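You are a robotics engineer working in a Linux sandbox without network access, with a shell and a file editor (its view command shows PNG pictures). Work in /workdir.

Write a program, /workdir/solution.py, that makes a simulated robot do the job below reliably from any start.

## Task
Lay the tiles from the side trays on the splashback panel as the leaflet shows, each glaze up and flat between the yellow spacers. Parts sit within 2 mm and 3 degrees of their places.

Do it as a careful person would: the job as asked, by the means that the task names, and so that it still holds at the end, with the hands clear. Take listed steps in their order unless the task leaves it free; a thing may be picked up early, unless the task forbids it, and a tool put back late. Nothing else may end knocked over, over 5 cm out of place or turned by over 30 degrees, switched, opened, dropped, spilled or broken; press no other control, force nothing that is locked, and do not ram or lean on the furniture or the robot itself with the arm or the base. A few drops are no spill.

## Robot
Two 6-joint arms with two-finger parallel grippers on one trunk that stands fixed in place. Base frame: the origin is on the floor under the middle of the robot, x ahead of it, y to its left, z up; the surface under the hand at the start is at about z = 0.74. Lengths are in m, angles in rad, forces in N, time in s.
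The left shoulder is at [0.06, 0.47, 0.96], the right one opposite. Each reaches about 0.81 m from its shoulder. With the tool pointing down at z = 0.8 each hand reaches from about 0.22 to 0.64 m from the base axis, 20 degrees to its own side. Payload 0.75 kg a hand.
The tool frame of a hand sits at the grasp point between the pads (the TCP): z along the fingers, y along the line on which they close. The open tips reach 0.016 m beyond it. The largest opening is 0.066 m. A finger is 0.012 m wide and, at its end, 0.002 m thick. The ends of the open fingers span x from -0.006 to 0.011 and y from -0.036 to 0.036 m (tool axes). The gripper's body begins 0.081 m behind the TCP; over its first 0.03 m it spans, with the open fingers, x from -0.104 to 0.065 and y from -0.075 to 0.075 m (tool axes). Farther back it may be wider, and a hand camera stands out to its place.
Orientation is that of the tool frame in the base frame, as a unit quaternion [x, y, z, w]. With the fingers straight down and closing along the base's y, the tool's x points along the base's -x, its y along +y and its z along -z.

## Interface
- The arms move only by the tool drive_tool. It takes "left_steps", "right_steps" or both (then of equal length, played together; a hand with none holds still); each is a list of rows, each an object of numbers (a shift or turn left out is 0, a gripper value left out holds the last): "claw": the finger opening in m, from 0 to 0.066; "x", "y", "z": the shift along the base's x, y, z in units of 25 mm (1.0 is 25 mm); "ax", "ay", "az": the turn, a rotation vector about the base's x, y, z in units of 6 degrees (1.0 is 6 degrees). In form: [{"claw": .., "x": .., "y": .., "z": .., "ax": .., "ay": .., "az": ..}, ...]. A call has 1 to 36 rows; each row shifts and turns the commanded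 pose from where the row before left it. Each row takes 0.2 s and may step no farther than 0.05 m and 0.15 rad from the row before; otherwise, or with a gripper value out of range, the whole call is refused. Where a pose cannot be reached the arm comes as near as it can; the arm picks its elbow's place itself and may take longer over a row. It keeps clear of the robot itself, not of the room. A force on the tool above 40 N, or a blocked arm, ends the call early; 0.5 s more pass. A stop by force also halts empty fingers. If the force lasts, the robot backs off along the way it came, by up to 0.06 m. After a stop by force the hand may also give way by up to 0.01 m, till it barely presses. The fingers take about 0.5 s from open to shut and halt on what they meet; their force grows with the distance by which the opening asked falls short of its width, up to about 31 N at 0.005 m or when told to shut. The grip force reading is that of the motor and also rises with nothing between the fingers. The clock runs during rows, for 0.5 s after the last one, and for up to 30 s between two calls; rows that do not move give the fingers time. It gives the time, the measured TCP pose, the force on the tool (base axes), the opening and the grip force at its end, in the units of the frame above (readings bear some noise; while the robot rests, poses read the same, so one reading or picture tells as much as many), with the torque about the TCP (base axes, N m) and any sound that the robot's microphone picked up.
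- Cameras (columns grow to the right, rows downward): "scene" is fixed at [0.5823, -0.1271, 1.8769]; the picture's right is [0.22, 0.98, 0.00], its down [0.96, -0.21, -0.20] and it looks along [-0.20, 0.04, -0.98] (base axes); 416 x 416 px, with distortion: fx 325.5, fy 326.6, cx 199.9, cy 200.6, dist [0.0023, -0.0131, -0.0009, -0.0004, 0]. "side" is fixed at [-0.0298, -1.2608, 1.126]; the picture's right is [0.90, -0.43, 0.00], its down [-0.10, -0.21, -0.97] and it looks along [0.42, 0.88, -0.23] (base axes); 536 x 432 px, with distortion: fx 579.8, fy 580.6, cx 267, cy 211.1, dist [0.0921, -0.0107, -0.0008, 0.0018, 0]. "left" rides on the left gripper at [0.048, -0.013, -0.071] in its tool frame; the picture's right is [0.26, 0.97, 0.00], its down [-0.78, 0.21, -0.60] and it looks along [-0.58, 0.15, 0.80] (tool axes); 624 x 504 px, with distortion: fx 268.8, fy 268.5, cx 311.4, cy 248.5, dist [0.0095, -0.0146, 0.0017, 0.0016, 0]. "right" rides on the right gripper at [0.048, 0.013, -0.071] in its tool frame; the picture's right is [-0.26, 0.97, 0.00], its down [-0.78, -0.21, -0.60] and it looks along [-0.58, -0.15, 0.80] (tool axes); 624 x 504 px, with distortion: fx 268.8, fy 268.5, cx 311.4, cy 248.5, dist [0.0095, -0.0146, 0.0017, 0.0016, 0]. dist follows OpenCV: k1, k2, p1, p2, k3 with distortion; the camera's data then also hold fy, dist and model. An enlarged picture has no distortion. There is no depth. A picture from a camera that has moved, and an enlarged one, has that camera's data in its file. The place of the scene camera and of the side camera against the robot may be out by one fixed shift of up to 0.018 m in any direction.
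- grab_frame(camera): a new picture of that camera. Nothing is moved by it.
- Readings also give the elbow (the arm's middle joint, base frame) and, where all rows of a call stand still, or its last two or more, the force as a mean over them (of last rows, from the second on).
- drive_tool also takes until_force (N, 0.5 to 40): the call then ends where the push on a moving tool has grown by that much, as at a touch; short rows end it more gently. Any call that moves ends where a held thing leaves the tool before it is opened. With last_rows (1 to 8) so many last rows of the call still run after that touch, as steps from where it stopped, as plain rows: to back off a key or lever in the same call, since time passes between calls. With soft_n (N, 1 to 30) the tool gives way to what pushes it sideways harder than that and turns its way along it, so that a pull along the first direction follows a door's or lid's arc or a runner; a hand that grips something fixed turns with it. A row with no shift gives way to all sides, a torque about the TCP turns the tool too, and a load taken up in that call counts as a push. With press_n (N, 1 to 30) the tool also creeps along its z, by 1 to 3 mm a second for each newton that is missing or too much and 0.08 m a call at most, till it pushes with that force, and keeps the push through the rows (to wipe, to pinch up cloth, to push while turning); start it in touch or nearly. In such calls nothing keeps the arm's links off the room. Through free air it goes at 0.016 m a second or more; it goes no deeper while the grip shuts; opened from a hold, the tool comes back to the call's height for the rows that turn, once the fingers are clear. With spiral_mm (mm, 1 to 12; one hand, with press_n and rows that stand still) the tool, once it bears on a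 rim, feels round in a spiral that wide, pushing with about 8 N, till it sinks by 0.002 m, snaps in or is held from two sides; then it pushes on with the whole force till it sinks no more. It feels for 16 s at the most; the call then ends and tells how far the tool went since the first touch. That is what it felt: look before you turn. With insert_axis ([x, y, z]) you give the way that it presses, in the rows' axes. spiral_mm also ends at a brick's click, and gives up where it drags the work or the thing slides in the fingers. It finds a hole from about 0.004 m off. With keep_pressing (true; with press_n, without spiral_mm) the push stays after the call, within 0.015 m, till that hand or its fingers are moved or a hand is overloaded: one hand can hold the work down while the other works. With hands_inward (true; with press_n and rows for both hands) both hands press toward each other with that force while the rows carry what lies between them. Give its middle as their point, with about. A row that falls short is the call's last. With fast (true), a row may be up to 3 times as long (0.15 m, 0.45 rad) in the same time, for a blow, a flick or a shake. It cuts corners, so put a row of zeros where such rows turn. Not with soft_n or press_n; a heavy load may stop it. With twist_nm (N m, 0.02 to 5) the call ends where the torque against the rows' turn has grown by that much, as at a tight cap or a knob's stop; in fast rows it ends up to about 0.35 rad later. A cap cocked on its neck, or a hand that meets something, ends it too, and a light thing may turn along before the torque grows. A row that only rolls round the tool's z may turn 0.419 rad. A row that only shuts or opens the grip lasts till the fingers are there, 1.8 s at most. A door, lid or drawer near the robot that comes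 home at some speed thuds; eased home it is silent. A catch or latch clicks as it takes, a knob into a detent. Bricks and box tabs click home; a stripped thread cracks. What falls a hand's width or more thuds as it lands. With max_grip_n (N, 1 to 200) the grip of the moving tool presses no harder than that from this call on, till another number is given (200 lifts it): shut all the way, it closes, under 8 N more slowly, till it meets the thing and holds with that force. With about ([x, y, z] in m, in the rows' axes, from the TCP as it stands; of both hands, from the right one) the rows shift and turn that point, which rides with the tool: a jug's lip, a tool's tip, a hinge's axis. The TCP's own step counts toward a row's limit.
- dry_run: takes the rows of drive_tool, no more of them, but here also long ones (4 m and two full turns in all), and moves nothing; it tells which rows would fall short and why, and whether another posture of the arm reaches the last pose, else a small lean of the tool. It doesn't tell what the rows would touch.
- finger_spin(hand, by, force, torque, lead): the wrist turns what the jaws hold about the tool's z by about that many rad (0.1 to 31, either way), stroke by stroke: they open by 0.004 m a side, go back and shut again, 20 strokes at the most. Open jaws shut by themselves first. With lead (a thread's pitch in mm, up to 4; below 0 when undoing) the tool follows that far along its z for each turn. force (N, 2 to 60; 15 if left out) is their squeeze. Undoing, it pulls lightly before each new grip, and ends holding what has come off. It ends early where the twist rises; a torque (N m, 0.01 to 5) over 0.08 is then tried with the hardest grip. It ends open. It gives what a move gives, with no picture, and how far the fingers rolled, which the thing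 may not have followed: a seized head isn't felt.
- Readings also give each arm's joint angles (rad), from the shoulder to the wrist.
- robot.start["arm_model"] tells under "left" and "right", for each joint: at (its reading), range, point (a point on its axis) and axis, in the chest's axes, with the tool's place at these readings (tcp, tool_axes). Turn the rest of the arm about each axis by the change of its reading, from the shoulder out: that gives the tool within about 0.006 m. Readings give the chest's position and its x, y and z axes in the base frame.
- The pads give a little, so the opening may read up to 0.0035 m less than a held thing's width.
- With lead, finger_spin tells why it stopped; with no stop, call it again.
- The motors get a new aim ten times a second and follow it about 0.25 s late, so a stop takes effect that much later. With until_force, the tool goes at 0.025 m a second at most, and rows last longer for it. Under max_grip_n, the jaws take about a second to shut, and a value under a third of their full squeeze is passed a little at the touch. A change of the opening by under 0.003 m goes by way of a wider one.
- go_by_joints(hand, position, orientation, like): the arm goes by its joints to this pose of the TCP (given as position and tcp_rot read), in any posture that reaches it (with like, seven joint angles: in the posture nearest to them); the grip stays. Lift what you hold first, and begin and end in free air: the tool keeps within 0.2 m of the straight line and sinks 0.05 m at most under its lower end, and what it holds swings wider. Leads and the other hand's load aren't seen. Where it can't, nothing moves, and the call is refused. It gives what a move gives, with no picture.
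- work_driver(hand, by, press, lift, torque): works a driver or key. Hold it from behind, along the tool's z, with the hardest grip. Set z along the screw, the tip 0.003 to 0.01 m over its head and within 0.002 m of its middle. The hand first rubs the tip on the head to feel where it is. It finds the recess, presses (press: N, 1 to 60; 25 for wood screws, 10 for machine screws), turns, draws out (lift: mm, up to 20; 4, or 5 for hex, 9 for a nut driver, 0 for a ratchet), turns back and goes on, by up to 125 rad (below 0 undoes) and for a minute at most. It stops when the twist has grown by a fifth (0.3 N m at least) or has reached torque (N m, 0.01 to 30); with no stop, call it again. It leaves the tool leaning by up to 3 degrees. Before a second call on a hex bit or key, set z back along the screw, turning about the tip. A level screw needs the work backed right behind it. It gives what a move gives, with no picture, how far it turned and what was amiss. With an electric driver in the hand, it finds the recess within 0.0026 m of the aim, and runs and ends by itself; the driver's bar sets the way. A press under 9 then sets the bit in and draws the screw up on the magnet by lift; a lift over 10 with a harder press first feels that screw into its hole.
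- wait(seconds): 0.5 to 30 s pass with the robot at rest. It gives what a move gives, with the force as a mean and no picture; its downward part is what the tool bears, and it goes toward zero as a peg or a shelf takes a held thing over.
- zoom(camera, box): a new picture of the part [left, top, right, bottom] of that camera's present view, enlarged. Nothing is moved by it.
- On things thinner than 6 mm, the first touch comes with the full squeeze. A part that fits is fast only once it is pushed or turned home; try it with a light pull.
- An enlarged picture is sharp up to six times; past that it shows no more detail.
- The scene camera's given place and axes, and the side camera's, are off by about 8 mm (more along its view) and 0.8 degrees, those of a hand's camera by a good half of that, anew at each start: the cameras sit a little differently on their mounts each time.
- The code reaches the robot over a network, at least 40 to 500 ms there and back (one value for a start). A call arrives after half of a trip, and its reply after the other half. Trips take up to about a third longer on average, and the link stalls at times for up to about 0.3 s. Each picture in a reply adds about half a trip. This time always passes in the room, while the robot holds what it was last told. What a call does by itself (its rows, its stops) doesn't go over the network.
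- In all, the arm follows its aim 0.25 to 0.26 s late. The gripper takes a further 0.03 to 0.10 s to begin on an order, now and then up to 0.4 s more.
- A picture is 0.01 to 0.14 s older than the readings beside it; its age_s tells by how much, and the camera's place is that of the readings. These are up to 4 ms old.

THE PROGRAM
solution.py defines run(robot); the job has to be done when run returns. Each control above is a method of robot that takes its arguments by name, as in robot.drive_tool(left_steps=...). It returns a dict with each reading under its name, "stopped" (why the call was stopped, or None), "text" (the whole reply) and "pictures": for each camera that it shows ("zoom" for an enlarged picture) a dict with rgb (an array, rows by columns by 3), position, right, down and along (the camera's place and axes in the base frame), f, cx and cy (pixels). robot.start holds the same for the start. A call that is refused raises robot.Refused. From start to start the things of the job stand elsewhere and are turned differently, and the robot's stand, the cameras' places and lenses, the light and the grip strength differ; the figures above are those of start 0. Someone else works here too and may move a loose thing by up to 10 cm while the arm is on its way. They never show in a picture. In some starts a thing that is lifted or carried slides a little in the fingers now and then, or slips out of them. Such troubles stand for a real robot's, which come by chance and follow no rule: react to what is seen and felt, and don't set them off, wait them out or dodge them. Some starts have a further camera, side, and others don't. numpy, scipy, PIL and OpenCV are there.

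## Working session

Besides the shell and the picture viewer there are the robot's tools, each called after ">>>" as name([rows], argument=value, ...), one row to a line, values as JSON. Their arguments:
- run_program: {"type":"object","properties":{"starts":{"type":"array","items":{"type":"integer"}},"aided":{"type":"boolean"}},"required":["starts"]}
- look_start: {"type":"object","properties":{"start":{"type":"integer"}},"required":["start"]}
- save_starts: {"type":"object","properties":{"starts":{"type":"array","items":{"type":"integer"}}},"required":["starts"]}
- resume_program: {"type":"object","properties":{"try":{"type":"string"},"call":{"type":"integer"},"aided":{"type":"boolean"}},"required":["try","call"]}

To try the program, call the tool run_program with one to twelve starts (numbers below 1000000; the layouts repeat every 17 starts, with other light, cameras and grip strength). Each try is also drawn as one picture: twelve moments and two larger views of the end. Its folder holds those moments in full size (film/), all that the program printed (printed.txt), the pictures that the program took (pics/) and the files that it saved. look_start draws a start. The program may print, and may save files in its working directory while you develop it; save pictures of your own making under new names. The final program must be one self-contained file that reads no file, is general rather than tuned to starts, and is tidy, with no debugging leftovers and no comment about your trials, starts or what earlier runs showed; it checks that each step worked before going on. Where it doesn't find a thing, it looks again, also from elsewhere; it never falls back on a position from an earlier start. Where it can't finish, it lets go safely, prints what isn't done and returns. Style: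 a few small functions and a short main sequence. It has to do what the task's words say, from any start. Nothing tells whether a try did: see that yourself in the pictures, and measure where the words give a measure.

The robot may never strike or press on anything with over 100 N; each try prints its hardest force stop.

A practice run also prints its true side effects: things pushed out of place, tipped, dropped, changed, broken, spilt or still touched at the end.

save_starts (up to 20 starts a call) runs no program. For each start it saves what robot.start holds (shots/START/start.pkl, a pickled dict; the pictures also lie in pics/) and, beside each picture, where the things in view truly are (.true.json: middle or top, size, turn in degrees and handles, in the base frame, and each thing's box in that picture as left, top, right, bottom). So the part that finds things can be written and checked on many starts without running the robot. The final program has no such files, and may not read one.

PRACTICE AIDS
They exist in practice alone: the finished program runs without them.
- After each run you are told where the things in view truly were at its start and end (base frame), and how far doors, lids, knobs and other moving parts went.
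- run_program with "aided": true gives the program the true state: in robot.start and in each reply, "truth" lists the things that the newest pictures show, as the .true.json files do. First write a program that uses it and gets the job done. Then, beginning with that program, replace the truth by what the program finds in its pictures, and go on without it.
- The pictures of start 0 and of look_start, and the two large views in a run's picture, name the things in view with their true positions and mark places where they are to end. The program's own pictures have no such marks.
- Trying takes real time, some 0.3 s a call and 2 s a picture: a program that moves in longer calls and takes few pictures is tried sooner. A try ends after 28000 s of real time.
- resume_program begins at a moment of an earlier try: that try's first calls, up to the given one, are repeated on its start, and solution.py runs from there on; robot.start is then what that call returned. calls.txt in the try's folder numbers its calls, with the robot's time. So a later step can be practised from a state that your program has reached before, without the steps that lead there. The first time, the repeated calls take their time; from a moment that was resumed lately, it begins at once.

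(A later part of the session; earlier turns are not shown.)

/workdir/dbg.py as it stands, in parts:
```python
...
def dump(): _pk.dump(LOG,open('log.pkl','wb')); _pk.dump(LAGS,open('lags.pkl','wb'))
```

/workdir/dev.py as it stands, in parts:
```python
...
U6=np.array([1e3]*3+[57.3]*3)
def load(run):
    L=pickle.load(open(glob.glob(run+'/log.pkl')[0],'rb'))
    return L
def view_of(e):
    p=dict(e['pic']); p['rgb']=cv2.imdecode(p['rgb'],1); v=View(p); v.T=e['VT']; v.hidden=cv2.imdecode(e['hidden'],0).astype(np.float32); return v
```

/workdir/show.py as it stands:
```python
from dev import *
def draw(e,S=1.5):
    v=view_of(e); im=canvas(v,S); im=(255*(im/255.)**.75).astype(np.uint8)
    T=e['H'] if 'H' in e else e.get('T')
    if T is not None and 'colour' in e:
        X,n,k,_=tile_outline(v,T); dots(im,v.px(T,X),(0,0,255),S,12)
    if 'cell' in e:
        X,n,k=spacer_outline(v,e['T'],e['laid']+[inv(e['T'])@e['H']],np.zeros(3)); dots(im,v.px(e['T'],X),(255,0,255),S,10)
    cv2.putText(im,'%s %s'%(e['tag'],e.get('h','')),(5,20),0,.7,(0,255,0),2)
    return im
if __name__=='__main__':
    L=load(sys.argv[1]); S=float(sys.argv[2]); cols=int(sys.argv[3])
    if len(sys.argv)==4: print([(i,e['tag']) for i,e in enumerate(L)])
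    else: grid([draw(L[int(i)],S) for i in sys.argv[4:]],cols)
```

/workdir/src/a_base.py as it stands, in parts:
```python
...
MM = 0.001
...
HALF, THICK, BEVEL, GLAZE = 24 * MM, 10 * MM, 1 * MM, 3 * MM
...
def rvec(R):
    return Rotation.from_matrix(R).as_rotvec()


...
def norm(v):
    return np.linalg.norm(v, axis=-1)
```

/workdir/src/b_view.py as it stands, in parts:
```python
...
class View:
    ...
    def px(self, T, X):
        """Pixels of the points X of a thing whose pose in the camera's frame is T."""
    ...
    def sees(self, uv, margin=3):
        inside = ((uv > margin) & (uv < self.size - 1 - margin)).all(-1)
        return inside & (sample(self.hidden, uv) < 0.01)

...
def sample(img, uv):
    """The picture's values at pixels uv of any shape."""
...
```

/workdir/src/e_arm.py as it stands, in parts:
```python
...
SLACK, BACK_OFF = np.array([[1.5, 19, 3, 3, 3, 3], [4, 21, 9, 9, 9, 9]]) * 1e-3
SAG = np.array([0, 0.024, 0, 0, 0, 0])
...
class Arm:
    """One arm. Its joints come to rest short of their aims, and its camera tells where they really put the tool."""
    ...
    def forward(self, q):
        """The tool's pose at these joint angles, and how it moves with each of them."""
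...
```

```bash
cd /workdir && cat src/g_plan.py src/h_job.py; cat dbg.py
```

```text
# ---------------------------------------------------------------- planning

GRIP_DEPTH, CARRY_Z = 5 * MM, BED_Z + 28 * MM


def grip_pose(lean, back):
    """The tool in a tile's frame: the fingertips just below its top, and back from its middle by so much."""
    R = tool_turn(0, lean)
    lowest, pinch = R @ [4.3 * MM, 0, TIP_Z], R @ [(-0.7 + 5 * min(1, lean / (25 * DEG))) * MM, 0, TIP_Z]
    return pose((-back - pinch[0], 0, THICK - GRIP_DEPTH - lowest[2]), R)


def grip_depth(grip):
    return THICK - apply(grip, [[4.3 * MM, 0, TIP_Z], [-5.7 * MM, 0, TIP_Z]])[:, 2].min()


# Each grip with what it costs: the more the tool leans and the farther back it holds, the farther the tile reaches.
GRIPS = sorted(((abs(lean - 18) / 10 + (max(lean - 36, 0) / 8) ** 2 + abs(back) / 6, grip_pose(lean * DEG, back * MM))
                for lean in (0, 8, 14, 18, 22, 26, 30, 34, 38, 42, 45, 48) for back in (0, 7, 13, -13)), key=lambda g: g[0])


def hover_over(place, grip):
    return raised(place @ grip @ pose((0, 0, -0.025)), 0.025)


def carry_rise(place):
    """How far a tile has to rise to clear the panel."""
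    return max(CARRY_Z - apply(place, ring(HALF, 0))[:, 2].min(), 0.02)


def tipped(place, roll):
    """A tile tipped sideways about its lower edge, which brings the wrist nearer to the shoulder."""
    edge = pose((0, -np.sign(roll) * HALF, 0))
    return place @ edge @ pose(R=rot([roll, 0, 0])) @ inv(edge)


def fits(site, arm, T, spare=0.0):
    """Whether the arm reaches a pose near the work and so much beyond it, with the gripper's body clear of the work."""
    out = (T[:3, 3] - arm.shoulder) * [1, 1, 0]
    if min(arm.room(pose(spare * out / norm(out)) @ T), arm.room(raised(T, 0.04))) < 0:
        return False
    body = apply(T, [[0.065, y, -0.081] for y in (-0.075, 0, 0.075)])
    return (body[:, 2] > np.where(site.over_panel(body), BED_Z, TRAY_Z) + THICK + 4 * MM).all()


def least_roll(site, arm, goal, grip, most, spare=0.0):
    """The least that a tile has to be tipped at the goal for the arm to reach it, or None."""
    rolls = -arm.side * np.arange(0, most + DEG, 2 * DEG)
    return next((roll for roll in rolls if fits(site, arm, tipped(goal, roll) @ grip, spare)), None)


def crowding(site, tile, place, grip):
    """How far the panel or other tiles reach into the room that the fingers need beside a tile, in mm."""
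    x, beside = apply(grip, [0, 0, TIP_Z])[0], np.arange(1, 13)
    X = apply(place, [[[x + dx * MM, side * (HALF + d * MM), THICK - GRIP_DEPTH] for dx in (-9, 0, 9) for side in (-1, 1)]
                      for d in beside])
    blocked = site.over_panel(X) & (X[..., 2] < BED_Z)
    for other in site.obstacles(tile):
        if apart(other, place) < 0.09:
            blocked |= in_square(other, X) & (apply(inv(other), X)[..., 2] < THICK - MM)
    return (13 - beside[blocked.any(1)]).max(initial=0)


def best_move(site, arm, tile, goal):
    """The cheapest way for one arm to take a tile to the goal: cost, the tile's pose as gripped, and the grip."""
    best = np.inf, None, None
    for cost, grip in GRIPS:
        roll = least_roll(site, arm, raised(goal, 3 * MM), grip, 6 * DEG, 9 * MM) if cost < best[0] else None
        if roll is None:
            continue
        end = raised(tipped(goal, roll) @ grip, carry_rise(goal))
        for quarter in range(4):
            place = tile.place @ flat(0, 0, 0, quarter * np.pi / 2)
            if abs(yaw_of(place)) > 2.3 or not fits(site, arm, place @ grip, 9 * MM):
                continue
            total = cost + abs(roll) / (2 * DEG) + 0.4 * abs(yaw_of(place)) + 1.5 * crowding(site, tile, place, grip)
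            total += 10 * abs(place[2, 1]) + 8 * sum(abs(np.cos(yaw_of(place) - yaw)) > 0.7 for yaw in tile.failed)
            if total < best[0] and arm.room(hover_over(place, grip)) > 0:
                if min(map(arm.room, arm.route(raised(place @ grip, carry_rise(place)), end))) > 0:
                    best = total, place, grip
    return best


def next_move(site, arms, cell, colour):
    """Chooses arm, tile, grip and goal: the cell itself or, where no arm manages both ends, a spot on the table."""
    goal, spot, options = site.panel @ cell_pose(cell), site.free_spot(), []
    onward = min(best_move(site, arm, Tile(spot, colour), goal)[0] for arm in arms)
    in_the_way = [t for t in site.loose if site.over_panel(t.place[:3, 3], 0.01)]
    wanted = [t for t in site.loose if t.colour == colour] or [t for t in site.loose if not t.sure]
    blockers = [t for t in in_the_way if in_square(goal, t.place[:3, 3], 0.03)]
    for tile in blockers or [t for t in in_the_way if len(t.failed) < 5] or wanted:
        urge = 12 * tile.stray + 6 * min(norm(tile.place[:2, 3] - arm.shoulder[:2]) for arm in arms)
        targets = [(goal, 0)] if tile in wanted else []
        if apart(tile.place, spot) > 0.1 or not tile.sure or tile.failed or tile in in_the_way:
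            targets.append((spot, min(onward, 20) + 5))
        for arm, (target, extra) in itertools.product(arms, targets):
            cost, place, grip = best_move(site, arm, tile, target)
            options.append((cost + extra - urge, arm, tile, place, grip, target is goal))
    cost, *move = min(options, key=lambda option: option[0], default=[np.inf])
    if cost == np.inf:
        raise Trouble("no %s tile can be brought to its place" % colour)
    return move


# ---------------------------------------------------------------- handling

OPEN, LOOSE, SHUT = 0.058, 0.0508, 0.040
FIRM = np.array([0.15 * MM] * 3 + [0.2 * DEG] * 3)
SLIDING = np.array([4 * MM, 0.2 * MM, 3 * MM, 0.6 * DEG, 6 * DEG, 0.4 * DEG])


def corner_misses(place, T):
    """How far the lower corners of a tile at T lie from those of a tile at the place, in the place's axes."""
    return apply(inv(place) @ T, ring(HALF, 0)) - ring(HALF, 0)


def sight_panel(site, arm, view, near, others=(), limit=0.02):
    """Finds the spacers and joints around a point of the panel and corrects the arm by them; returns the panel as seen."""
    guess, laid = inv(view.T) @ site.panel, site.laid_poses()
    fitted = fit_panel(view, guess, laid, others, near)
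    if fitted[1] < 0.85:
        guess = match_spacers(view, guess, laid + list(others), near, limit)
        fitted = max(fitted, fit_panel(view, guess, laid, others, near), key=lambda f: f[1])
    T, share = fitted
    view.note = "panel %.2f %s" % (share, getattr(view, "shares", 0))  #DBG
    if share < 0.65:
        rec("nopanel", view, PT=T, guess=inv(view.T) @ site.panel, tiles=laid + list(others), near=near); say(view.note)  #DBG
        raise Trouble("the spacers were not seen")
    arm.learn(site.panel, T)
    return T


def side_colour(view, T):
    """A tile's colour from the rim of its glaze on the near side, where no lamp is mirrored."""
    y = np.linspace(-0.6, 0.6, 30) * HALF
    glaze, body = (np.median(sample(view.rgb, view.px(T, np.c_[0 * y - HALF, y, 0 * y + z])), 0) for z in (8.1 * MM, 4.5 * MM))
    view.note2 = glaze.round(), body.round()  #DBG
    return "blue" if glaze[2] > 1.35 * glaze[0] else "white" if glaze[1] > 1.05 * body[1] else "black"


def examine(site, arm, tile, place, grip):
    """Looks how a stray tile lies."""
    arm.travel(raised(hover_over(place, grip), 0.01), OPEN)
    view = arm.look(None)
    others = [inv(view.T) @ T for T in site.obstacles(tile) if apart(T, place) > 0.04]
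    T, share = hunt_tile(view, inv(view.T) @ place, others, (12 * DEG, 26 * DEG, 42 * DEG))
    rec("examine", view, T0=inv(view.T) @ place, T=T, colour=tile.colour); say(" examine %.2f" % share, twist(inv(place) @ view.T @ T) * U6)  #DBG
    if share < 0.7:
        tile.failed.append(yaw_of(place))
        raise Trouble("a stray tile was not made out")
    if site.over_panel(place[:3, 3]):
        view.T = site.panel @ inv(sight_panel(site, arm, view, (inv(site.panel) @ place)[:3, 3], [inv(site.panel) @ view.T @ T]))
    tile.place, tile.examined = view.T @ T, True
    say("  on panel", twist(inv(site.panel) @ tile.place) * U6)  #DBG
    cell = site.cell_under(tile.place)
    if side_colour(view, T) == site.colours.get(cell) and is_seated(site, arm, cell):
        site.loose.remove(tile)
        site.laid.add(cell)


def spot_tile(site, arm, place):
    """Finds the tile from above it, and corrects the arm by it."""
    view = arm.look(None)
    guess = inv(view.T) @ place
    T, share = hunt_tile(view, guess, (), ())
    off, unknown = twist(inv(guess) @ T), min(norm(q - arm.q) for q, _ in arm.fixes)
    rec("spot", view, T0=guess, T=T, colour=0); say(" spot %.2f" % share, off * U6, "%.2f" % unknown)  #DBG
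    moved = norm(off[:2]) > (10 + 15 * unknown) * MM and not site.fresh
    if share < 0.7 or moved or norm(off[3:]) > 10 * DEG:
        raise Trouble("a tile is not where it was")
    arm.learn(place, T)


def pick(site, arm, tile, place, grip):
    """Grips a tile by the top of two sides and lifts it; returns its pose in the camera's frame."""
    tile.failed.append(yaw_of(place))
    arm.travel(hover_over(place, grip), OPEN)
    spot_tile(site, arm, place)
    site.fresh = False
    for attempt in range(4):
        goal = raised(place @ grip, 0 if attempt else 0.011)
        arm.settle(goal, 4 if attempt else 1)
        view = arm.look()
        T, share = fit_tile(view, inv(view.T) @ place, sigma=spread(2, 1.2), reach=18)
        shift = (inv(arm.mount @ T) - inv(place) @ goal)[:3, 3]
        rec("pick", view, T0=inv(view.T) @ place, T=T, colour=tile.colour); say(" pick", attempt, "%.2f" % share, shift * 1e3, twist(inv(view.T @ T) @ place)[3:] * 57.3, side_colour(view, T), *view.note2, arm.reading[arm.name + "_force"])  #DBG
        if share < 0.65:
            raise Trouble("a tile was lost from sight")
        if not attempt and side_colour(view, T) != tile.colour and not tile.sure:
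            tile.colour, tile.sure, tile.failed = side_colour(view, T), True, []
            raise Trouble("a tile has another colour than it seemed")
        arm.learn(place, T)
        if attempt and norm(shift[:2]) < 2.5 * MM and abs(shift[2]) < (1 + 0.5 * attempt) * MM:
            break
    else:
        raise Trouble("the fingers did not get down beside a tile")
    arm.grip(SHUT)
    if not arm.holds():
        raise Trouble("the fingers closed on nothing")
    site.loose.remove(tile)
    taken = twist(inv(grip) @ inv(arm.mount @ T)) * [1, 0, 1, 0, 1, 0]
    arm.held, arm.colour = inv(grip @ untwist(taken) @ arm.mount), tile.colour
    arm.lift(carry_rise(place))
    arm.held = held_tile(arm, arm.look(), FIRM * [2, 3, 2, 3, 2, 3])


def held_tile(arm, view, sigma=FIRM):
    """The pose of the held tile in the camera's frame: as before, unless the picture shows that it slid."""
    if not arm.holds():
        raise Trouble("a tile slipped out of the fingers")
    T, share = fit_tile(view, arm.held, sigma=sigma, reach=6)
    slid, better = fit_tile(view, arm.held, sigma=SLIDING, reach=45) if share < 0.9 else (T, 0)
    if better > share + 0.15:
        T, share = slid, better
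    rec("held", view, T0=arm.held, T=T, colour=0); say("  held %.2f %.2f" % (share, better), twist(inv(arm.held) @ T) * U6, "depth %.1f" % (grip_depth(inv(arm.mount @ T)) * 1e3), arm.width)  #DBG
    if share < 0.4:
        raise Trouble("the held tile was not seen")
    return T


def set_down(site, arm):
    """Leaves the held tile on the table."""
    spot = site.free_spot()
    goal = spot @ inv(arm.mount @ arm.held)
    arm.travel(raised(goal, carry_rise(spot)))
    arm.settle(raised(goal, -2 * MM), rise=0.015)
    arm.grip(OPEN)
    tile = Tile(spot, arm.colour, stray=True)
    tile.examined = tile.sure = True
    site.loose.append(tile)
    arm.lift(0.05)


def is_seated(site, arm, cell):
    """Looks whether a tile lies flat in the cell."""
    view, C = arm.look(), cell_pose(cell)
    panel = sight_panel(site, arm, view, C[:3, 3], [C])
    T, share = fit_tile(view, panel @ C, [inv(C) @ T for T in site.laid_poses()], spread(1.5, 2))
    misses = corner_misses(panel @ C, T)
    rec("laid", view, T=panel, H=T, colour=0, cell=cell, laid=site.laid_poses()); say(" laid %.2f" % share, view.note, twist(inv(panel @ C) @ T) * U6, side_colour(view, T))  #DBG
    return share > 0.7 and abs(misses[:, :2]).max() < 1.5 * MM and misses[:, 2].max() < 1.8 * MM


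def lay(site, arm, cell):
    """Lowers the held tile between the spacers, lets go once it is seen to be between them, and checks its seat."""
    C, roll = cell_pose(cell), 0.0
    for attempt in range(12):
        grip = inv(arm.mount @ arm.held)
        low = max(grip_depth(grip) - 1.8 * MM, 2.5 * MM)
        needed = least_roll(site, arm, raised(site.panel @ C, low), grip, 12 * DEG, 4 * MM if attempt < 3 else 0)
        if needed is None or low > 6 * MM:
            raise Trouble("a tile cannot be laid as it is held")
        roll = max(roll, needed, key=abs)
        place = tipped(raised(C, (CARRY_Z - BED_Z, 0.012, low)[min(attempt, 2)]), roll)
        goal = site.panel @ place @ grip
        arm.settle(goal, min(attempt, 2)) if attempt else arm.travel(goal)
        view = arm.look()
        now = held_tile(arm, view)
        if norm(twist(inv(arm.held) @ now) / FIRM) > 4:
            arm.held = now
        panel = sight_panel(site, arm, view, C[:3, 3], [inv(site.panel) @ view.T @ now])
        misses = corner_misses(panel @ place, now) @ place[:3, :3].T
        aside, above = abs(misses[:, :2]).max(), misses[:, 2].max()
        LOG.pop(); rec("lay", view, T=panel, H=now, colour=0, cell=cell, laid=site.laid_poses()); say(" lay %d roll %.0f" % (attempt, roll / DEG), view.note, twist(inv(panel @ place) @ now) * U6, "aside %.2f above %.1f" % (aside * 1e3, (above + low) * 1e3), arm.reading[arm.name + "_force"], "%.3f" % arm.q[1])  #DBG
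        if attempt > 1 and (aside < 0.8 * MM and above < 3 * MM or aside < 1.1 * MM and low + above < 4.2 * MM):
            break
    else:
        raise Trouble("a tile did not go between the spacers")
    arm.grip(LOOSE)
    arm.lift(0.025)
    if not is_seated(site, arm, cell):
        raise Trouble("a tile does not lie flat")
    site.laid.add(cell)


# ---------------------------------------------------------------- the job

def prepare(site, arm):
    """Finds how the hand's camera sits, and then by the spacers where the hand really is."""
    front = site.free_spot()[0, 3]
    for dx, y, z in ((-0.08, 0.1, 0.83), (-0.06, 0.16, 0.86), (-0.1, 0.02, 0.82)):
        arm.travel(pose((max(front + dx, 0.27), y * arm.side, z), tool_turn(0, 0)))
        if arm.calibrate():
            break
    else:
        raise Trouble("the fingers of the %s hand were not seen" % arm.name)
    for column, height in ((3 + arm.side, 0.09), (3 + 2 * arm.side, 0.11), (3, 0.08)):
        near = cell_pose((1, column))[:3, 3]
        arm.travel(site.panel @ pose(near + [0, 0, height], tool_turn(0, 28 * DEG)))
        try:
            view = arm.look(None)
            sight_panel(site, arm, view, near, limit=0.045)
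            say("first fix", arm.name, view.note, arm.errors * 1e3)  #DBG
            return
        except Trouble:
            continue
    raise Trouble("the %s hand's camera did not find the panel" % arm.name)


def leaflet(site):
    """The cells and their colours in the leaflet's order (white row, band, white row), each row from the middle out."""
    band = ["black", "blue"] if site.shown.get((1, 6)) != "blue" else ["blue", "black"]
    columns = sorted(range(6), key=lambda column: abs((site.panel @ cell_pose((2, column)))[1, 3]))
    return {(row, column): band[column % 2] if row == 1 else "white" for row in (2, 1, 0) for column in columns}


def bring_tile(site, arms, cell, colour):
    """One move toward filling a cell."""
    arm, tile, place, grip, direct = next_move(site, arms, cell, colour)
    say("MOVE", cell, colour, arm.name, "direct" if direct else "stage", twist(place)[[0, 1, 5]] * [1e3, 1e3, 57.3], "lean %.0f back %.0f" % (np.arccos(-grip[2, 2]) / DEG, apply(grip, [0.004, 0, TIP_Z])[0] * -1e3), "t", arm.reading["clock"])  #DBG
    for other in arms:
        if other is not arm:
            other.park()
    if tile.stray and not tile.examined:
        return examine(site, arm, tile, place, grip)
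    pick(site, arm, tile, place, grip)
    lay(site, arm, cell) if direct and tile.colour == colour else set_down(site, arm)


def start_afresh(site, arms):
    """Empties the hands, takes them out of the way and looks where the tiles lie."""
    for arm in arms:
        if arm.holds():
            arm.lift(0.025)
            set_down(site, arm)
        arm.park()
    site.survey()


def fill(site, arms, cell, colour):
    for _ in range(14):
        if cell in site.laid:
            return
        try:
            bring_tile(site, arms, cell, colour)
        except Trouble as trouble:
            say("TROUBLE", trouble, max(a.reading["clock"] for a in arms)); print(cell, str(trouble)[:70]); dump()  #DBG
            try:
                start_afresh(site, arms)
            except Trouble:
                start_afresh(site, arms)


def run(robot):
    site, arms = Site(robot), [Arm(robot, "right"), Arm(robot, "left")]
    try:  #DBG
        for arm in arms:
            arm.park()
        site.locate_panel()
        say("panel", twist(site.panel) * U6)  #DBG
        for arm in arms:
            prepare(site, arm)
            arm.park()
        site.survey()
        site.colours = leaflet(site)
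        for cell, colour in site.colours.items():
            fill(site, arms, cell, colour)
            if cell not in site.laid: return  #DBG
        start_afresh(site, arms)
    finally: print("laid", len(site.laid) - 22); rec("end", site.overview(apply(site.panel, [.08, .16, 0]), .2)); dump()  #DBG
import pickle as _pk, time as _tm
np.set_printoptions(precision=2,suppress=True,linewidth=200)
U6=np.array([1e3]*3+[57.3]*3)
LOG=[]; LAGS=[]
_vi=View.__init__
def _init(self,pic):
    _vi(self,pic); self.pic=pic
View.__init__=_init
def rec(tag,view,**k):
    p=dict(view.pic); p['rgb']=cv2.imencode('.png',p['rgb'])[1]
    LOG.append(dict(tag=tag,pic=p,VT=view.T,hidden=cv2.imencode('.png',(view.hidden>0).astype(np.uint8))[1],**k))
def say(*a):
    with open('notes.txt','a') as f: print(*a,file=f)
def dump(): _pk.dump(LOG,open('log.pkl','wb')); _pk.dump(LAGS,open('lags.pkl','wb'))
```

```bash
cd /workdir && ls runs runs/* | head -80; cat t4.py; cat ctx.sh; cat ix.py; cat sh2.py; cat dev.py
```

```text
runs:
002_start0
003_start0
004_start0
005_start0
005_start13
005_start4
005_start8
006_start0
007_start0
008_start0
008_start9
009_start0
010_start0
010_start9
011_start0
011_start9
012_start0
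012_start13
012_start4
012_start9
013_start0
013_start1
013_start13
013_start2
013_start3
013_start5

runs/002_start0:
calls.txt
film
film.png
pics
printed.txt
solution.py

runs/003_start0:
calls.txt
film
film.png
log.pkl
pics
printed.txt
solution.py

runs/004_start0:
calls.txt
film
film.png
log.pkl
pics
printed.txt
solution.py

runs/005_start0:
calls.txt
film
film.png
log.pkl
pics
printed.txt
solution.py

runs/005_start13:
calls.txt
film
film.png
log.pkl
pics
printed.txt
solution.py

runs/005_start4:
calls.txt
film
film.png
log.pkl
pics
printed.txt
solution.py
from dev import *
np.set_printoptions(precision=0)
G=pickle.load(open('runs/%s/lags.pkl'%sys.argv[1].replace('_','_start'),'rb'))
k=0
for name,lead,q,way,aim,got,rise,w,F in G:
    if name==sys.argv[2] and lead: print(k,lead,(q*1e3),'lag',(got-aim+way*SLACK)*1e3,way,'H'*(w<.05))
    k+=1
#!/bin/bash
# ctx.sh run pattern before after [maxcount]
grep -m${5:-1} -B$3 -A$4 -E "$2" runs/${1/_/_start}/notes.txt | sed -E 's/ +/ /g; s/\[ /[/g' | cut -c1-175
from dev import *
L=load(sys.argv[1]); print([(i,e['tag']) for i,e in enumerate(L) if e['tag'] in sys.argv[2:]])
from show import *
# usage: sh2.py scale cols run:idx ...
S=float(sys.argv[1]); ims=[]; cache={}
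for a in sys.argv[3:]:
    r,i=a.split(':'); r='runs/'+r.replace('_','_start')
    if r not in cache: cache[r]=load(r)
    e=cache[r][int(i)]
    if e['tag']=='nopanel':
        v=view_of(e); im=canvas(v,S); im=(255*(im/255.)**.75).astype(np.uint8)
        for T,c in ((e['guess'],(0,255,0)),(e['PT'],(255,0,255))):
            X,n,k=spacer_outline(v,T,e['tiles'],np.zeros(3)); dots(im,v.px(T,X),c,S,10)
    else: im=draw(e,S)
    ims.append(im)
grid(ims,int(sys.argv[2]))
import glob,pickle,time,json,sys
for _f in sorted(glob.glob('/workdir/src/[a-y]_*.py')): exec(compile(open(_f).read(),_f,'exec'))
np.set_printoptions(precision=2,suppress=True,linewidth=200)
def canvas(v,S=2): return cv2.resize(np.clip(v.rgb[:,:,::-1],0,255).astype(np.uint8),None,fx=S,fy=S,interpolation=cv2.INTER_CUBIC)
def poly(im,U,col,S=2,closed=True):
    if abs(U).max()<5000: cv2.polylines(im,[(((U+.5)*S-.5)*16).astype(np.int32)],closed,col,1,cv2.LINE_AA,4)
def dots(im,U,col,S=2,r=14):
    for u in U: cv2.circle(im,tuple((((u+.5)*S-.5)*16).astype(int)),r,col,-1,cv2.LINE_AA,4)
def grid(ims,cols,out='v/a.png'):
    h=max(i.shape[0] for i in ims); w=max(i.shape[1] for i in ims)
    ims=[np.pad(i,((0,h-i.shape[0]),(0,w-i.shape[1]),(0,0))) for i in ims]
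    while len(ims)%cols: ims.append(ims[0]*0)
    cv2.imwrite(out,np.vstack([np.hstack(ims[i:i+cols]) for i in range(0,len(ims),cols)]))
U6=np.array([1e3]*3+[57.3]*3)
def load(run):
    L=pickle.load(open(glob.glob(run+'/log.pkl')[0],'rb'))
    return L
def view_of(e):
    p=dict(e['pic']); p['rgb']=cv2.imdecode(p['rgb'],1); v=View(p); v.T=e['VT']; v.hidden=cv2.imdecode(e['hidden'],0).astype(np.float32); return v
```

```bash
cd /workdir && python3 t4.py 013_0 right | head -50; python3 t4.py 013_0 left | head -40; head -30 runs/013_start0/calls.txt | cut -c1-250
```

```text
0 20 [1027.  657. 1527.   -0.  958. 1027.] lag [-2. 23.  4.  5. -2. -1.] [ 1.  1.  1.  1. -1.  1.] 
1 7 [ 831.  900. 1092. -470.  857. 1075.] lag [-1. 27.  3.  3. -0. -5.] [ 1.  1.  1. -1. -1.  1.] 
2 21 [-1035.    61.  1722.     6.  1347.  -242.] lag [-2. 21. -1. -3.  8. -3.] [ 1.  1.  1. -1. -1.  1.] 
6 18 [ 275. 1137.  879. -777. 1242. 1912.] lag [-2. 20. 13.  2. -8.  3.] [ 1.  1.  1. -1. -1.  1.] 
10 14 [ 940. 1310.  522. -697.  897. 1311.] lag [ -0.  19.  28.  -8. -10.  12.] [ 1.  1. -1. -1. -1.  1.] H
14 13 [  73.  777. 1448.  238.  476. -405.] lag [-1. 21. 11.  3. -4. -7.] [ 1.  1.  1.  1. -1. -1.] 
17 12 [ 833. 1265.  504. -372. 1068.  986.] lag [  2.  14.  30.   0. -15.   9.] [ 1.  1.  1. -1. -1.  1.] H
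21 10 [ 241.  810. 1339.    9.  666.   12.] lag [-4. 22.  5.  1. -2. -1.] [ 1.  1.  1. -1. -1.  1.] 
26 13 [1110.  987. 1009. -329. 1014. 1304.] lag [ 2. 21. 13. -2. -5.  5.] [ 1.  1.  1. -1. -1.  1.] H
28 22 [-1046.    52.  1733.     5.  1347.  -234.] lag [-3. 20.  4.  3. -2. -3.] [ 1.  1.  1. -1. -1.  1.] 
40 13 [ -88.  682. 1579.  163.  572. -381.] lag [-4. 20.  8.  3. -3. -6.] [ 1.  1.  1.  1. -1. -1.] 
44 12 [ 737. 1164.  671. -242. 1065.  849.] lag [ 1. 22. 17.  2. -6. -2.] [ 1.  1.  1. -1. -1.  1.] H
49 11 [  78.  636. 1664.   75.  517. -161.] lag [-2. 20.  8.  5.  1. -5.] [ 1.  1.  1.  1. -1. -1.] 
55 9 [ 666. 1018.  955. -244.  913.  813.] lag [-2. 20. 24.  3. -4. -3.] [ 1.  1.  1. -1. -1.  1.] H
59 7 [ 245.  624. 1686.    4.  503.    7.] lag [ -2.  17.  16.   8. -11.  -3.] [ 1.  1.  1. -1. -1.  1.] 
63 6 [ 586.  919. 1150. -244.  802.  750.] lag [-1. 20. 18. -3. -8.  4.] [ 1.  1.  1. -1. -1.  1.] H
67 19 [-1050.    47.  1741.    -0.  1342.  -237.] lag [-8. 15. 12.  1. -7. -8.] [ 1.  1.  1. -1. -1.  1.] 
84 23 [1123.  978. 1033. -339. 1001. 1324.] lag [ 0. 22. 12.  0. -5.  8.] [ 1.  1.  1. -1. -1.  1.] 
87 5 [ 865. 1157.  683. -270. 1087.  988.] lag [ -0.  16.  29.   1. -16.   7.] [ 1.  1.  1. -1. -1.  1.] H
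94 22 [-1050.    46.  1741.    -1.  1341.  -236.] lag [-6. 18.  7. -1. -7.  2.] [ 1.  1.  1. -1. -1.  1.] 
107 23 [1122.  975. 1039. -339.  999. 1324.] lag [-1. 16. 25. -2. -6.  8.] [ 1.  1.  1. -1. -1.  1.] 
114 5 [ 801. 1007.  980. -276.  935.  966.] lag [  2.  20.  32.  -2. -10.  10.] [ 1.  1.  1. -1. -1.  1.] H
136 5 [1111.  994. 1013. -344. 1003. 1318.] lag [ 4. 13. 26. -3. -5. 10.] [ 1.  1.  1. -1. -1.  1.] H
138 22 [-1050.    45.  1742.    -1.  1341.  -235.] lag [-11.  17.   4.   3.   0. -10.] [ 1.  1.  1. -1. -1.  1.] 
139 22 [1117.  945. 1045. -332. 1023. 1310.] lag [ 2. 11. 32. -1. -8. 14.] [ 1.  1.  1. -1. -1.  1.] 
140 1 [1119.  979. 1027. -328. 1016. 1321.] lag [  4.   8.  37. -11. -18.  22.] [ 1.  1.  1. -1. -1.  1.] 
154 22 [-1049.    46.  1741.    -1.  1341.  -235.] lag [-11.  17.   0.  -1.   6.  -9.] [ 1.  1.  1. -1. -1.  1.] 
155 22 [ 919.  844. 1238.  255.  809. -773.] lag [  1.   4.  33.   4. -11.   3.] [ 1.  1.  1.  1. -1. -1.] 
156 1 [ 951.  878. 1228.  203.  766. -698.] lag [ 2.  6. 31.  5. -5.  1.] [ 1.  1.  1.  1. -1. -1.] 
170 22 [-1049.    47.  1741.     1.  1342.  -237.] lag [-12.  18.  -5.  -2.   8. -10.] [ 1.  1.  1.  1. -1. -1.] 
171 22 [1115.  918. 1097. -338.  997. 1316.] lag [ 1.  8. 22. -0.  3.  7.] [ 1.  1.  1. -1. -1.  1.] 
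172 1 [1126.  968. 1060. -359.  999. 1345.] lag [ 1. 12. 22.  1.  5.  9.] [ 1.  1.  1. -1. -1.  1.] 
178 5 [ 802. 1010.  977. -281.  938.  963.] lag [ 3.  4. 34. -3. -5. 12.] [ 1.  1.  1. -1. -1.  1.] H
200 5 [1107.  995. 1006. -324. 1017. 1293.] lag [-0.  6. 30. -4. -3.  7.] [ 1.  1.  1. -1. -1.  1.] H
202 22 [-1050.    46.  1741.     2.  1342.  -237.] lag [-14.  22. -11.   1.  10. -12.] [ 1.  1.  1. -1. -1.  1.] 
203 22 [1119.  925. 1083. -332. 1004. 1315.] lag [ 2.  8. 24. -8.  4. 13.] [ 1.  1.  1. -1. -1.  1.] 
204 22 [-1050.    46.  1741.     2.  1342.  -237.] lag [-10.  21.  -9.  -1.   8.  -6.] [ 1.  1.  1. -1. -1.  1.] 
212 24 [1153. 1116.  764. -316. 1136. 1303.] lag [ 2.  0. 39. -6. -9. 16.] [ 1.  1.  1. -1. -1.  1.] 
226 24 [-1049.    47.  1740.     2.  1342.  -236.] lag [-10.  17. -11.  -3.  11.  -4.] [ 1.  1.  1. -1. -1.  1.] 
227 23 [1137. 1039.  865. -316. 1111. 1294.] lag [ 2.  3. 33. -5. -3. 13.] [ 1.  1.  1. -1. -1.  1.] 
228 1 [1151. 1099.  792. -326. 1145. 1295.] lag [ 3.  1. 38. -9. -8. 15.] [ 1.  1.  1. -1. -1.  1.] 
242 23 [-1049.    48.  1740.     2.  1342.  -237.] lag [-8. 18. -8. -3. 10. -6.] [ 1.  1.  1. -1. -1.  1.] 
243 23 [ 951.  926. 1080.  245.  879. -725.] lag [ 1.  5. 33.  0. -9.  2.] [ 1.  1.  1.  1. -1. -1.] 
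3 20 [-1027.   657.  1527.     0.   958. -1027.] lag [ 0. 23. -1. -1.  5.  1.] [ 1.  1.  1.  1. -1.  1.] 
4 7 [ -926.  1146.   621.   437.  1111. -1085.] lag [-1. 27.  7.  1. -2. -1.] [ 1.  1.  1.  1. -1. -1.] 
5 23 [1033.   67. 1721.   18. 1352.  261.] lag [-2. 22.  3.  3.  3.  0.] [ 1.  1.  1.  1. -1. -1.] 
29 23 [-1122.   986.  1025.   383.  1019. -1251.] lag [-1. 24. 10. -3.  2.  6.] [ 1.  1.  1.  1. -1. -1.] 
33 6 [-776. 1268.  475.  298. 1185. -826.] lag [  2.  14.  33.  -3. -18.  -1.] [ 1.  1.  1.  1. -1. -1.] H
39 22 [1030.   65. 1724.   34. 1353.  269.] lag [-1. 19.  9.  4. -2. -1.] [ 1.  1.  1.  1. -1. -1.] 
68 16 [ -446.   666.  1642.   506.   587. -1027.] lag [ -4.  21.   9.  11.  -3. -10.] [ 1.  1.  1.  1. -1. -1.] 
72 9 [ -917.  1255.   517.   398.  1157. -1003.] lag [-2. 25. 21.  1. -1. -7.] [ 1.  1.  1.  1. -1. -1.] H
76 11 [-263.  583. 1766.  332.  533. -659.] lag [ 2. 24.  7. -4. -1. -1.] [ 1.  1.  1.  1. -1. -1.] 
81 12 [-1114.   995.  1011.   398.  1022. -1244.] lag [-4. 25. 11.  4. -4. -6.] [ 1.  1.  1.  1. -1. -1.] H
83 23 [1026.   72. 1714.   43. 1355.  278.] lag [-4. 13. 11. -1. -4. -3.] [ 1.  1.  1.  1. -1. -1.] 
95 13 [-362.  447. 2000.  441.  460. -857.] lag [-6. 19.  6.  4. 10. -6.] [ 1.  1.  1.  1. -1. -1.] 
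98 10 [-840. 1089.  832.  340. 1029. -945.] lag [-6. 28.  8.  2.  4. -7.] [ 1.  1.  1.  1. -1. -1.] H
101 7 [ -532.   554.  1813.   462.   595. -1078.] lag [-2. 23.  6.  3. -4. -8.] [ 1.  1.  1.  1. -1. -1.] 
104 9 [-1111.   997.  1006.   391.  1025. -1238.] lag [-4. 26.  7.  3. -0. -3.] [ 1.  1.  1.  1. -1. -1.] H
106 23 [1025.   74. 1712.   46. 1359.  280.] lag [-2. 17. 10.  1. -3.  1.] [ 1.  1.  1.  1. -1. -1.] 
205 15 [ -680.   437.  2015.   544.   545. -1254.] lag [-4. 25. -2. -2.  6.  0.] [ 1.  1.  1.  1. -1. -1.] 
209 8 [-1074.   881.  1231.   412.   911. -1245.] lag [-1. 30.  2. -6.  5.  1.] [ 1.  1.  1.  1. -1. -1.] H
211 21 [1025.   74. 1711.   45. 1361.  279.] lag [ 1. 21.  1.  2.  6.  3.] [ 1.  1.  1.  1. -1. -1.] 
1 1.5 s drive_tool
2 4.1 s go_by_joints
3 5.6 s drive_tool
4 8.6 s go_by_joints
5 8.8 s zoom
6 15.0 s drive_tool
7 16.6 s drive_tool
8 16.8 s zoom
9 19.0 s drive_tool
10 19.2 s zoom
11 22.9 s drive_tool
12 23.0 s grab_frame
13 24.7 s drive_tool
14 31.0 s drive_tool
15 37.1 s drive_tool
16 38.8 s drive_tool
17 38.9 s zoom
18 40.7 s drive_tool
19 40.8 s zoom
20 44.5 s drive_tool
21 44.7 s grab_frame
22 46.4 s drive_tool
23 53.0 s drive_tool
24 53.2 s zoom
25 54.3 s zoom
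26 55.5 s zoom
27 63.2 s drive_tool
28 63.4 s grab_frame
29 65.8 s drive_tool
30 66.0 s zoom
```

```bash
cd /workdir && cat > t7.py <<'EOF'
from dev import *
class R: start=pickle.load(open('shots/0/start.pkl','rb'))
arms={n:Arm(R,n) for n in ('left','right')}
series=[]
for run in glob.glob('runs/013_*')+glob.glob('runs/012_*'):
    try: G=pickle.load(open(run+'/lags.pkl','rb'))
    except Exception: continue
    for n,a in arms.items():
        S=[];k=0
        for g in G:
            if len(g)<9: continue
            name,lead,q,way,aim,got,rise,w,F=g
            if name!=n: continue
            k=0 if lead else k+1
            A=a.forward(got)[0];B=a.forward(aim-way*SLACK+SAG)[0]
            S.append((k,w<.05,np.r_[A[:3,3]-B[:3,3],rvec(A[:3,:3]@B[:3,:3].T)]*U6,abs(q[0])>1 and q[1]<.2))
        if S: series.append(S)
for g0 in (.3,.5,.7,.9):
  for g1 in (.2,.35,.5,.7):
    E={0:[],1:[],2:[]}
    for S in series:
        d=np.zeros(6)
        for k,held,l,park in S:
            e=l-d
            if not park and (not held or k<2): E[min(k,2)].append(e)
            if held and k>=2: e=e*[1,1,0.,1,1,1]
            d=d+(g1 if k else g0)*e
    print(g0,g1,*[np.sqrt(np.mean(np.square(E[k]),0)) for k in E],[len(E[k]) for k in E])
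EOF
python3 t7.py
```

```text
0.3 0.2 [1.36 1.69 3.23 0.33 0.32 0.17] [1.38 1.34 2.64 0.25 0.31 0.16] [1.26 1.04 1.57 0.19 0.24 0.18] [374, 308, 679]
0.3 0.35 [1.39 1.74 3.33 0.34 0.33 0.18] [1.41 1.37 2.71 0.26 0.32 0.17] [1.21 0.99 1.38 0.19 0.24 0.18] [374, 308, 679]
0.3 0.5 [1.42 1.77 3.43 0.36 0.34 0.19] [1.44 1.39 2.77 0.27 0.32 0.17] [1.2  0.98 1.32 0.2  0.24 0.19] [374, 308, 679]
0.3 0.7 [1.46 1.8  3.58 0.37 0.35 0.19] [1.46 1.42 2.87 0.28 0.33 0.18] [1.23 1.01 1.34 0.21 0.26 0.2 ] [374, 308, 679]
0.5 0.2 [1.4  1.78 3.29 0.34 0.34 0.18] [1.32 1.23 2.45 0.24 0.3  0.17] [1.26 1.02 1.62 0.19 0.24 0.18] [374, 308, 679]
0.5 0.35 [1.41 1.81 3.36 0.35 0.34 0.18] [1.34 1.24 2.48 0.24 0.3  0.17] [1.21 0.98 1.4  0.19 0.24 0.18] [374, 308, 679]
0.5 0.5 [1.44 1.83 3.43 0.36 0.35 0.19] [1.35 1.25 2.5  0.24 0.3  0.17] [1.2  0.97 1.33 0.2  0.24 0.19] [374, 308, 679]
0.5 0.7 [1.47 1.85 3.54 0.37 0.36 0.19] [1.36 1.25 2.54 0.25 0.31 0.17] [1.23 1.01 1.35 0.21 0.26 0.2 ] [374, 308, 679]
0.7 0.2 [1.46 1.9  3.42 0.35 0.36 0.19] [1.3  1.16 2.39 0.24 0.29 0.18] [1.27 1.02 1.69 0.19 0.24 0.18] [374, 308, 679]
0.7 0.35 [1.46 1.92 3.45 0.36 0.36 0.19] [1.31 1.16 2.39 0.24 0.29 0.18] [1.22 0.97 1.43 0.19 0.24 0.18] [374, 308, 679]
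0.7 0.5 [1.48 1.93 3.49 0.36 0.37 0.19] [1.32 1.16 2.4  0.24 0.3  0.18] [1.21 0.97 1.35 0.2  0.24 0.19] [374, 308, 679]
0.7 0.7 [1.5  1.93 3.56 0.37 0.37 0.2 ] [1.32 1.16 2.4  0.24 0.3  0.18] [1.23 1.01 1.36 0.21 0.26 0.2 ] [374, 308, 679]
0.9 0.2 [1.55 2.07 3.62 0.37 0.39 0.2 ] [1.33 1.16 2.46 0.26 0.3  0.19] [1.3  1.03 1.77 0.19 0.25 0.19] [374, 308, 679]
0.9 0.35 [1.53 2.06 3.6  0.37 0.39 0.2 ] [1.33 1.16 2.46 0.26 0.3  0.19] [1.23 0.99 1.48 0.19 0.24 0.18] [374, 308, 679]
0.9 0.5 [1.54 2.05 3.6  0.37 0.39 0.2 ] [1.33 1.16 2.46 0.26 0.3  0.19] [1.22 0.98 1.38 0.2  0.24 0.19] [374, 308, 679]
0.9 0.7 [1.55 2.04 3.62 0.37 0.39 0.21] [1.33 1.16 2.46 0.26 0.3  0.19] [1.23 1.02 1.37 0.21 0.26 0.2 ] [374, 308, 679]
```

```bash
cd /workdir && cat > t8.py <<'EOF'
from dev import *
rows=[]
for run in glob.glob('runs/013_*')+glob.glob('runs/012_*'):
    try: G=pickle.load(open(run+'/lags.pkl','rb'))
    except Exception: continue
    for g in G:
        if len(g)<9: continue
        name,lead,q,way,aim,got,rise,w,F=g
        rows.append((got[2],np.linalg.norm(F),w<.05))
rows=np.array(rows)
for lo in np.arange(.1,1.2,.05):
    m=(rows[:,0]>=lo)&(rows[:,0]<lo+.05)
    if m.any(): print('%.2f'%lo,m.sum(),np.percentile(rows[m,1],[10,50,90,100]))
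EOF
python3 t8.py; grep -h "TROUBLE" runs/013_*/notes.txt | cut -c1-230 | sed -E 's/[0-9.]+$//' | sort | uniq -c | sort -rn | head -40
```

```text
0.20 2 [12.62 17.68 22.74 24.  ]
0.30 2 [4.56 5.29 6.02 6.2 ]
0.35 4 [ 8.1  10.31 17.96 20.3 ]
0.40 18 [ 4.13  8.01 24.68 26.44]
0.45 48 [ 4.22 11.12 22.59 25.78]
0.50 65 [ 5.3  16.92 25.26 27.95]
0.55 43 [ 4.47  8.28 23.   25.7 ]
0.60 86 [ 6.44 12.54 24.46 28.18]
0.65 165 [ 4.8  13.47 24.72 26.82]
0.70 40 [ 4.28  6.13 18.22 24.27]
0.75 42 [ 4.36  6.56 17.99 19.84]
0.80 58 [ 4.45  6.44 18.67 20.32]
0.85 42 [ 4.14  5.5  12.09 19.28]
0.90 53 [ 4.07  5.36 14.45 18.22]
0.95 94 [ 4.28  7.64 13.64 20.94]
1.00 139 [ 4.55  7.65 14.88 22.69]
1.05 54 [ 4.63  5.78 11.8  21.37]
1.10 106 [ 4.27  5.4  11.51 17.19]
1.15 84 [ 4.38  5.66 14.02 17.46]
     21 TROUBLE the fingers did not get down beside a tile 
     14 TROUBLE no white tile can be brought to its place 
      5 TROUBLE a tile did not go between the spacers 
      3 TROUBLE a tile has another colour than it seemed 
      2 TROUBLE the left arm stopped: stopped in row 7 (left hand): the held thing left the tool; the commanded pose is now the measured one 
      2 TROUBLE the left arm stopped: stopped in row 4 (left hand): the held thing left the tool; the commanded pose is now the measured one 
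      2 TROUBLE the fingers closed on nothing 
      2 TROUBLE a tile was lost from sight 
      2 TROUBLE a tile does not lie flat 
      2 TROUBLE a tile cannot be laid as it is held 
      1 TROUBLE the right arm stopped: stopped in row 4 (right hand): the held thing left the tool; the commanded pose is now the measured one 
      1 TROUBLE the right arm stopped: stopped in row 3 (right hand): the force on the tool passed its limit at 40 N (the readings are from after the stop); the commanded pose is now the measured one 
      1 TROUBLE the right arm stopped: stopped in row 11 (right hand): the held thing left the tool; the commanded pose is now the measured one 
      1 TROUBLE the right arm stopped: stopped in row 1 (right hand): the held thing left the tool; the commanded pose is now the measured one 
      1 TROUBLE the left arm stopped: stopped in row 3 (left hand): the force on the tool passed its limit at 40 N (the readings are from after the stop); the commanded pose is now the measured one 
      1 TROUBLE the left arm stopped: stopped in row 13 (left hand): the held thing left the tool; the commanded pose is now the measured one 
      1 TROUBLE a tile slipped out of the fingers 
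      1 TROUBLE a tile is not where it was 
      1 TROUBLE a stray tile was not made out 
```

```bash
cd /workdir && ./ctx.sh 013_1 "force on|above 40|force of" 6 2 2; echo; ./ctx.sh 013_5 "force" 6 2 3
```

```text
 pick 1 1.00 [-0.51 0.4 -0.58] [0.01 0.14 0.03] blue [19. 29. 47.] [47. 39. 31.] [-6.7, 3.2, 5.6]
 held 1.00 0.00 [0.05 0.02 0.17 0.23 -0.03 0.11] depth 5.7 0.0468
 held 0.91 0.00 [-0.05 0.02 -0.15 -0.01 0.05 -0. ] depth 5.6 0.0468
 lay 0 roll 0 panel 0.88 [0.91 0.84 148. ] [-2.68 -0.05 -8.02 0.4 0.71 0.28] aside 2.80 above -3.6 [-2.6, 2.6, 2.4] 1.293
 held 0.90 0.00 [-0.05 0.02 -0.15 -0.01 0.04 -0.01] depth 5.6 0.0468
 lay 1 roll 0 panel 0.85 [0.39 0.58 112. ] [-2.59 1.44 -3.95 0.9 0.12 -0.03] aside 2.60 above 0.4 [-11.4, 19.5, 3.3] 1.306
TROUBLE the left arm stopped: stopped in row 3 (left hand): the force on the tool passed its limit at 40 N (the readings are from after the stop); the commanded pose is now th
survey 10 blu*0.358,-0.001(0.75 2.14 1.15) unshown []
MOVE (1, 3) blue right direct [358.49 -0.75 0. ] lean 18 back 1 t 294.3

 pick 1 1.00 [0.05 -1.16 -0.25] [-0.1 0.06 -0.05] white [60. 61. 58.] [43. 38. 30.] [-9.1, 0.3, 4.8]
 held 1.00 0.00 [0.02 -0.13 -0.01 -0.31 0.02 0.14] depth 5.3 0.0467
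 held 0.95 0.00 [-0.02 0.07 -0.06 -0.03 0.01 -0.01] depth 5.2 0.0467
 lay 0 roll 4 panel 0.99 [1. 0.97 160. ] [-5.29 -4.25 -7.09 -0.37 0.73 0.94] aside 5.69 above -3.5 [3.2, 4.2, 3.1] 1.313
 held 0.98 0.00 [-0.03 0.07 -0.05 -0.01 0. -0.02] depth 5.2 0.0467
 lay 1 roll 6 panel 0.99 [1. 0.98 151. ] [-0.8 -0.79 -2.21 -0.32 0.47 -0.03] aside 0.81 above 1.5 [-8.7, -9.6, 4.3] 1.342
TROUBLE the right arm stopped: stopped in row 3 (right hand): the force on the tool passed its limit at 40 N (the readings are from after the stop); the commanded pose is now 
survey 18 whi*0.385,-0.004(0.77 1.95 1.08) unshown []
MOVE (2, 4) white right direct [385.31 -4.1 0. ] lean 42 back -0 t 120.6
```

```bash
cd /workdir && cat > t9.py <<'EOF'
from dev import *
out=[]
for run in sorted(glob.glob('runs/013_*')+glob.glob('runs/012_*')):
    L=load(run); col=None
    for i,e in enumerate(L):
        if e['tag']=='spot':
            col=next((f['colour'] for f in L[i+1:i+2] if f['tag']=='pick'),None)
        if e['tag'] in('pick','examine'): col=e['colour']
        if e['tag'] not in('spot','pick','examine','held','lay','laid') or col is None: continue
        v=view_of(e); T=e['H'] if e['tag'] in('lay','laid') else e['T']
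        y=np.linspace(-.6,.6,30)*HALF
        rim,body=(np.median(sample(v.rgb,v.px(T,np.c_[0*y-HALF,y,0*y+z])),0) for z in(8.1*MM,4.5*MM))
        g=np.linspace(-.85,.85,12)*HALF
        uv=v.px(T,[[a,b,THICK] for a in g for b in g]); uv=uv[v.sees(uv)]
        if len(uv)<10: continue
        top=sample(v.rgb,uv); top=top[np.argsort(top[:,1])]
        out.append(dict(run=run[5:].replace('start',''),i=i,tag=e['tag'],col=col,rim=rim,body=body,lo=top[:len(top)//5].mean(0),mid=np.median(top,0),pic=np.median(v.rgb.reshape(-1,3),0)))
pickle.dump(out,open('col.pkl','wb'))
EOF
time python3 t9.py; cat > t9b.py <<'EOF'
from dev import *
O=pickle.load(open('col.pkl','rb'))
for tag in('spot','examine','pick','held','lay','laid'):
  for col in('white','black','blue'):
    S=[o for o in O if o['tag']==tag and o['col']==col]
    if not S: continue
    P=lambda f: np.percentile([f(o) for o in S],[0,3,50,97,100])
    print(tag,col,len(S),'rim/body',P(lambda o:o['rim'][1]/o['body'][1]),'lo/body',P(lambda o:o['lo'][1]/o['body'][1]),'lo',P(lambda o:o['lo'][1]).round(),'B/R',P(lambda o:o['lo'][2]/o['lo'][0]))
EOF
python3 t9b.py
```

```text
spot white 150 rim/body [0.58 1.38 1.73 2.14 2.35] lo/body [0.7  2.63 3.59 4.88 6.73] lo [ 38. 132. 172. 212. 240.] B/R [0.87 0.88 0.98 1.02 2.16]
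spot black 58 rim/body [0.41 0.47 0.62 1.13 1.17] lo/body [0.63 0.67 1.2  3.38 3.69] lo [ 34.  35.  55. 106. 116.] B/R [0.84 0.87 1.01 1.11 1.12]
spot blue 43 rim/body [0.69 0.71 0.96 1.57 1.84] lo/body [1.36 1.39 1.99 3.1  3.41] lo [ 60.  66.  86. 131. 141.] B/R [1.35 1.58 2.45 2.87 3.03]
examine white 21 rim/body [0.6  0.67 1.72 1.86 1.86] lo/body [0.67 0.8  3.1  4.84 5.17] lo [ 37.  38. 169. 235. 238.] B/R [0.87 0.88 0.98 1.02 1.02]
examine black 19 rim/body [0.56 0.61 0.92 1.25 1.33] lo/body [0.65 0.65 1.05 1.94 2.08] lo [34. 34. 51. 94. 95.] B/R [0.87 0.9  1.   1.06 1.1 ]
examine blue 8 rim/body [0.9  0.91 1.15 1.73 1.73] lo/body [0.97 0.98 1.6  2.95 3.09] lo [59. 60. 73. 79. 81.] B/R [2.   2.   2.36 3.92 3.97]
pick white 382 rim/body [0.54 1.39 1.5  1.65 1.94] lo/body [0.46 1.96 2.64 4.24 6.3 ] lo [ 24.  95. 115. 169. 213.] B/R [0.84 0.85 0.97 1.02 1.83]
pick black 139 rim/body [0.38 0.42 0.55 0.86 0.89] lo/body [0.44 0.48 0.99 2.61 3.08] lo [16. 23. 47. 88. 96.] B/R [0.83 0.9  1.02 1.11 1.13]
pick blue 113 rim/body [0.64 0.65 0.75 1.29 1.5 ] lo/body [1.   1.04 1.34 2.74 2.95] lo [ 41.  47.  63. 105. 124.] B/R [1.53 1.7  2.2  2.93 3.43]
held white 124 rim/body [1.35 1.39 1.47 1.55 1.62] lo/body [0.97 1.02 1.38 2.35 3.02] lo [ 78.  87. 103. 156. 185.] B/R [0.85 0.85 0.98 1.01 1.06]
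held black 46 rim/body [0.15 0.17 0.52 0.62 0.63] lo/body [0.4  0.42 0.57 1.05 1.14] lo [27. 27. 37. 71. 86.] B/R [0.9  0.91 1.02 1.12 1.13]
held blue 39 rim/body [0.55 0.56 0.63 0.77 0.78] lo/body [0.6  0.67 0.83 1.44 1.46] lo [ 44.  44.  56.  93. 105.] B/R [1.57 1.75 2.21 3.04 3.41]
lay white 384 rim/body [1.39 1.4  1.48 1.57 1.65] lo/body [1.14 1.23 1.56 3.06 3.43] lo [ 72.  78.  96. 126. 142.] B/R [0.85 0.86 0.98 1.01 1.07]
lay black 147 rim/body [0.42 0.49 0.61 0.81 0.83] lo/body [0.35 0.4  0.53 0.99 1.74] lo [19. 23. 30. 43. 62.] B/R [0.89 0.92 1.03 1.12 1.16]
lay blue 104 rim/body [0.67 0.69 0.8  0.94 1.05] lo/body [0.56 0.62 0.79 2.06 2.21] lo [35. 36. 46. 78. 87.] B/R [1.36 1.42 2.26 2.96 3.08]
laid white 101 rim/body [1.47 1.48 1.57 1.7  1.76] lo/body [1.17 2.18 2.47 3.5  3.72] lo [ 49. 113. 134. 157. 173.] B/R [0.87 0.87 0.98 1.02 1.06]
laid black 27 rim/body [0.67 0.69 0.89 1.16 1.36] lo/body [0.58 0.6  0.75 1.02 1.03] lo [28. 31. 40. 48. 53.] B/R [0.87 0.9  1.02 1.1  1.11]
laid blue 26 rim/body [0.84 0.85 0.97 1.22 1.44] lo/body [1.03 1.05 1.22 1.99 2.11] lo [49. 52. 62. 71. 73.] B/R [2.18 2.2  2.49 3.44 3.66]
real	0m41.385s
user	0m40.893s
sys	0m0.583s
```

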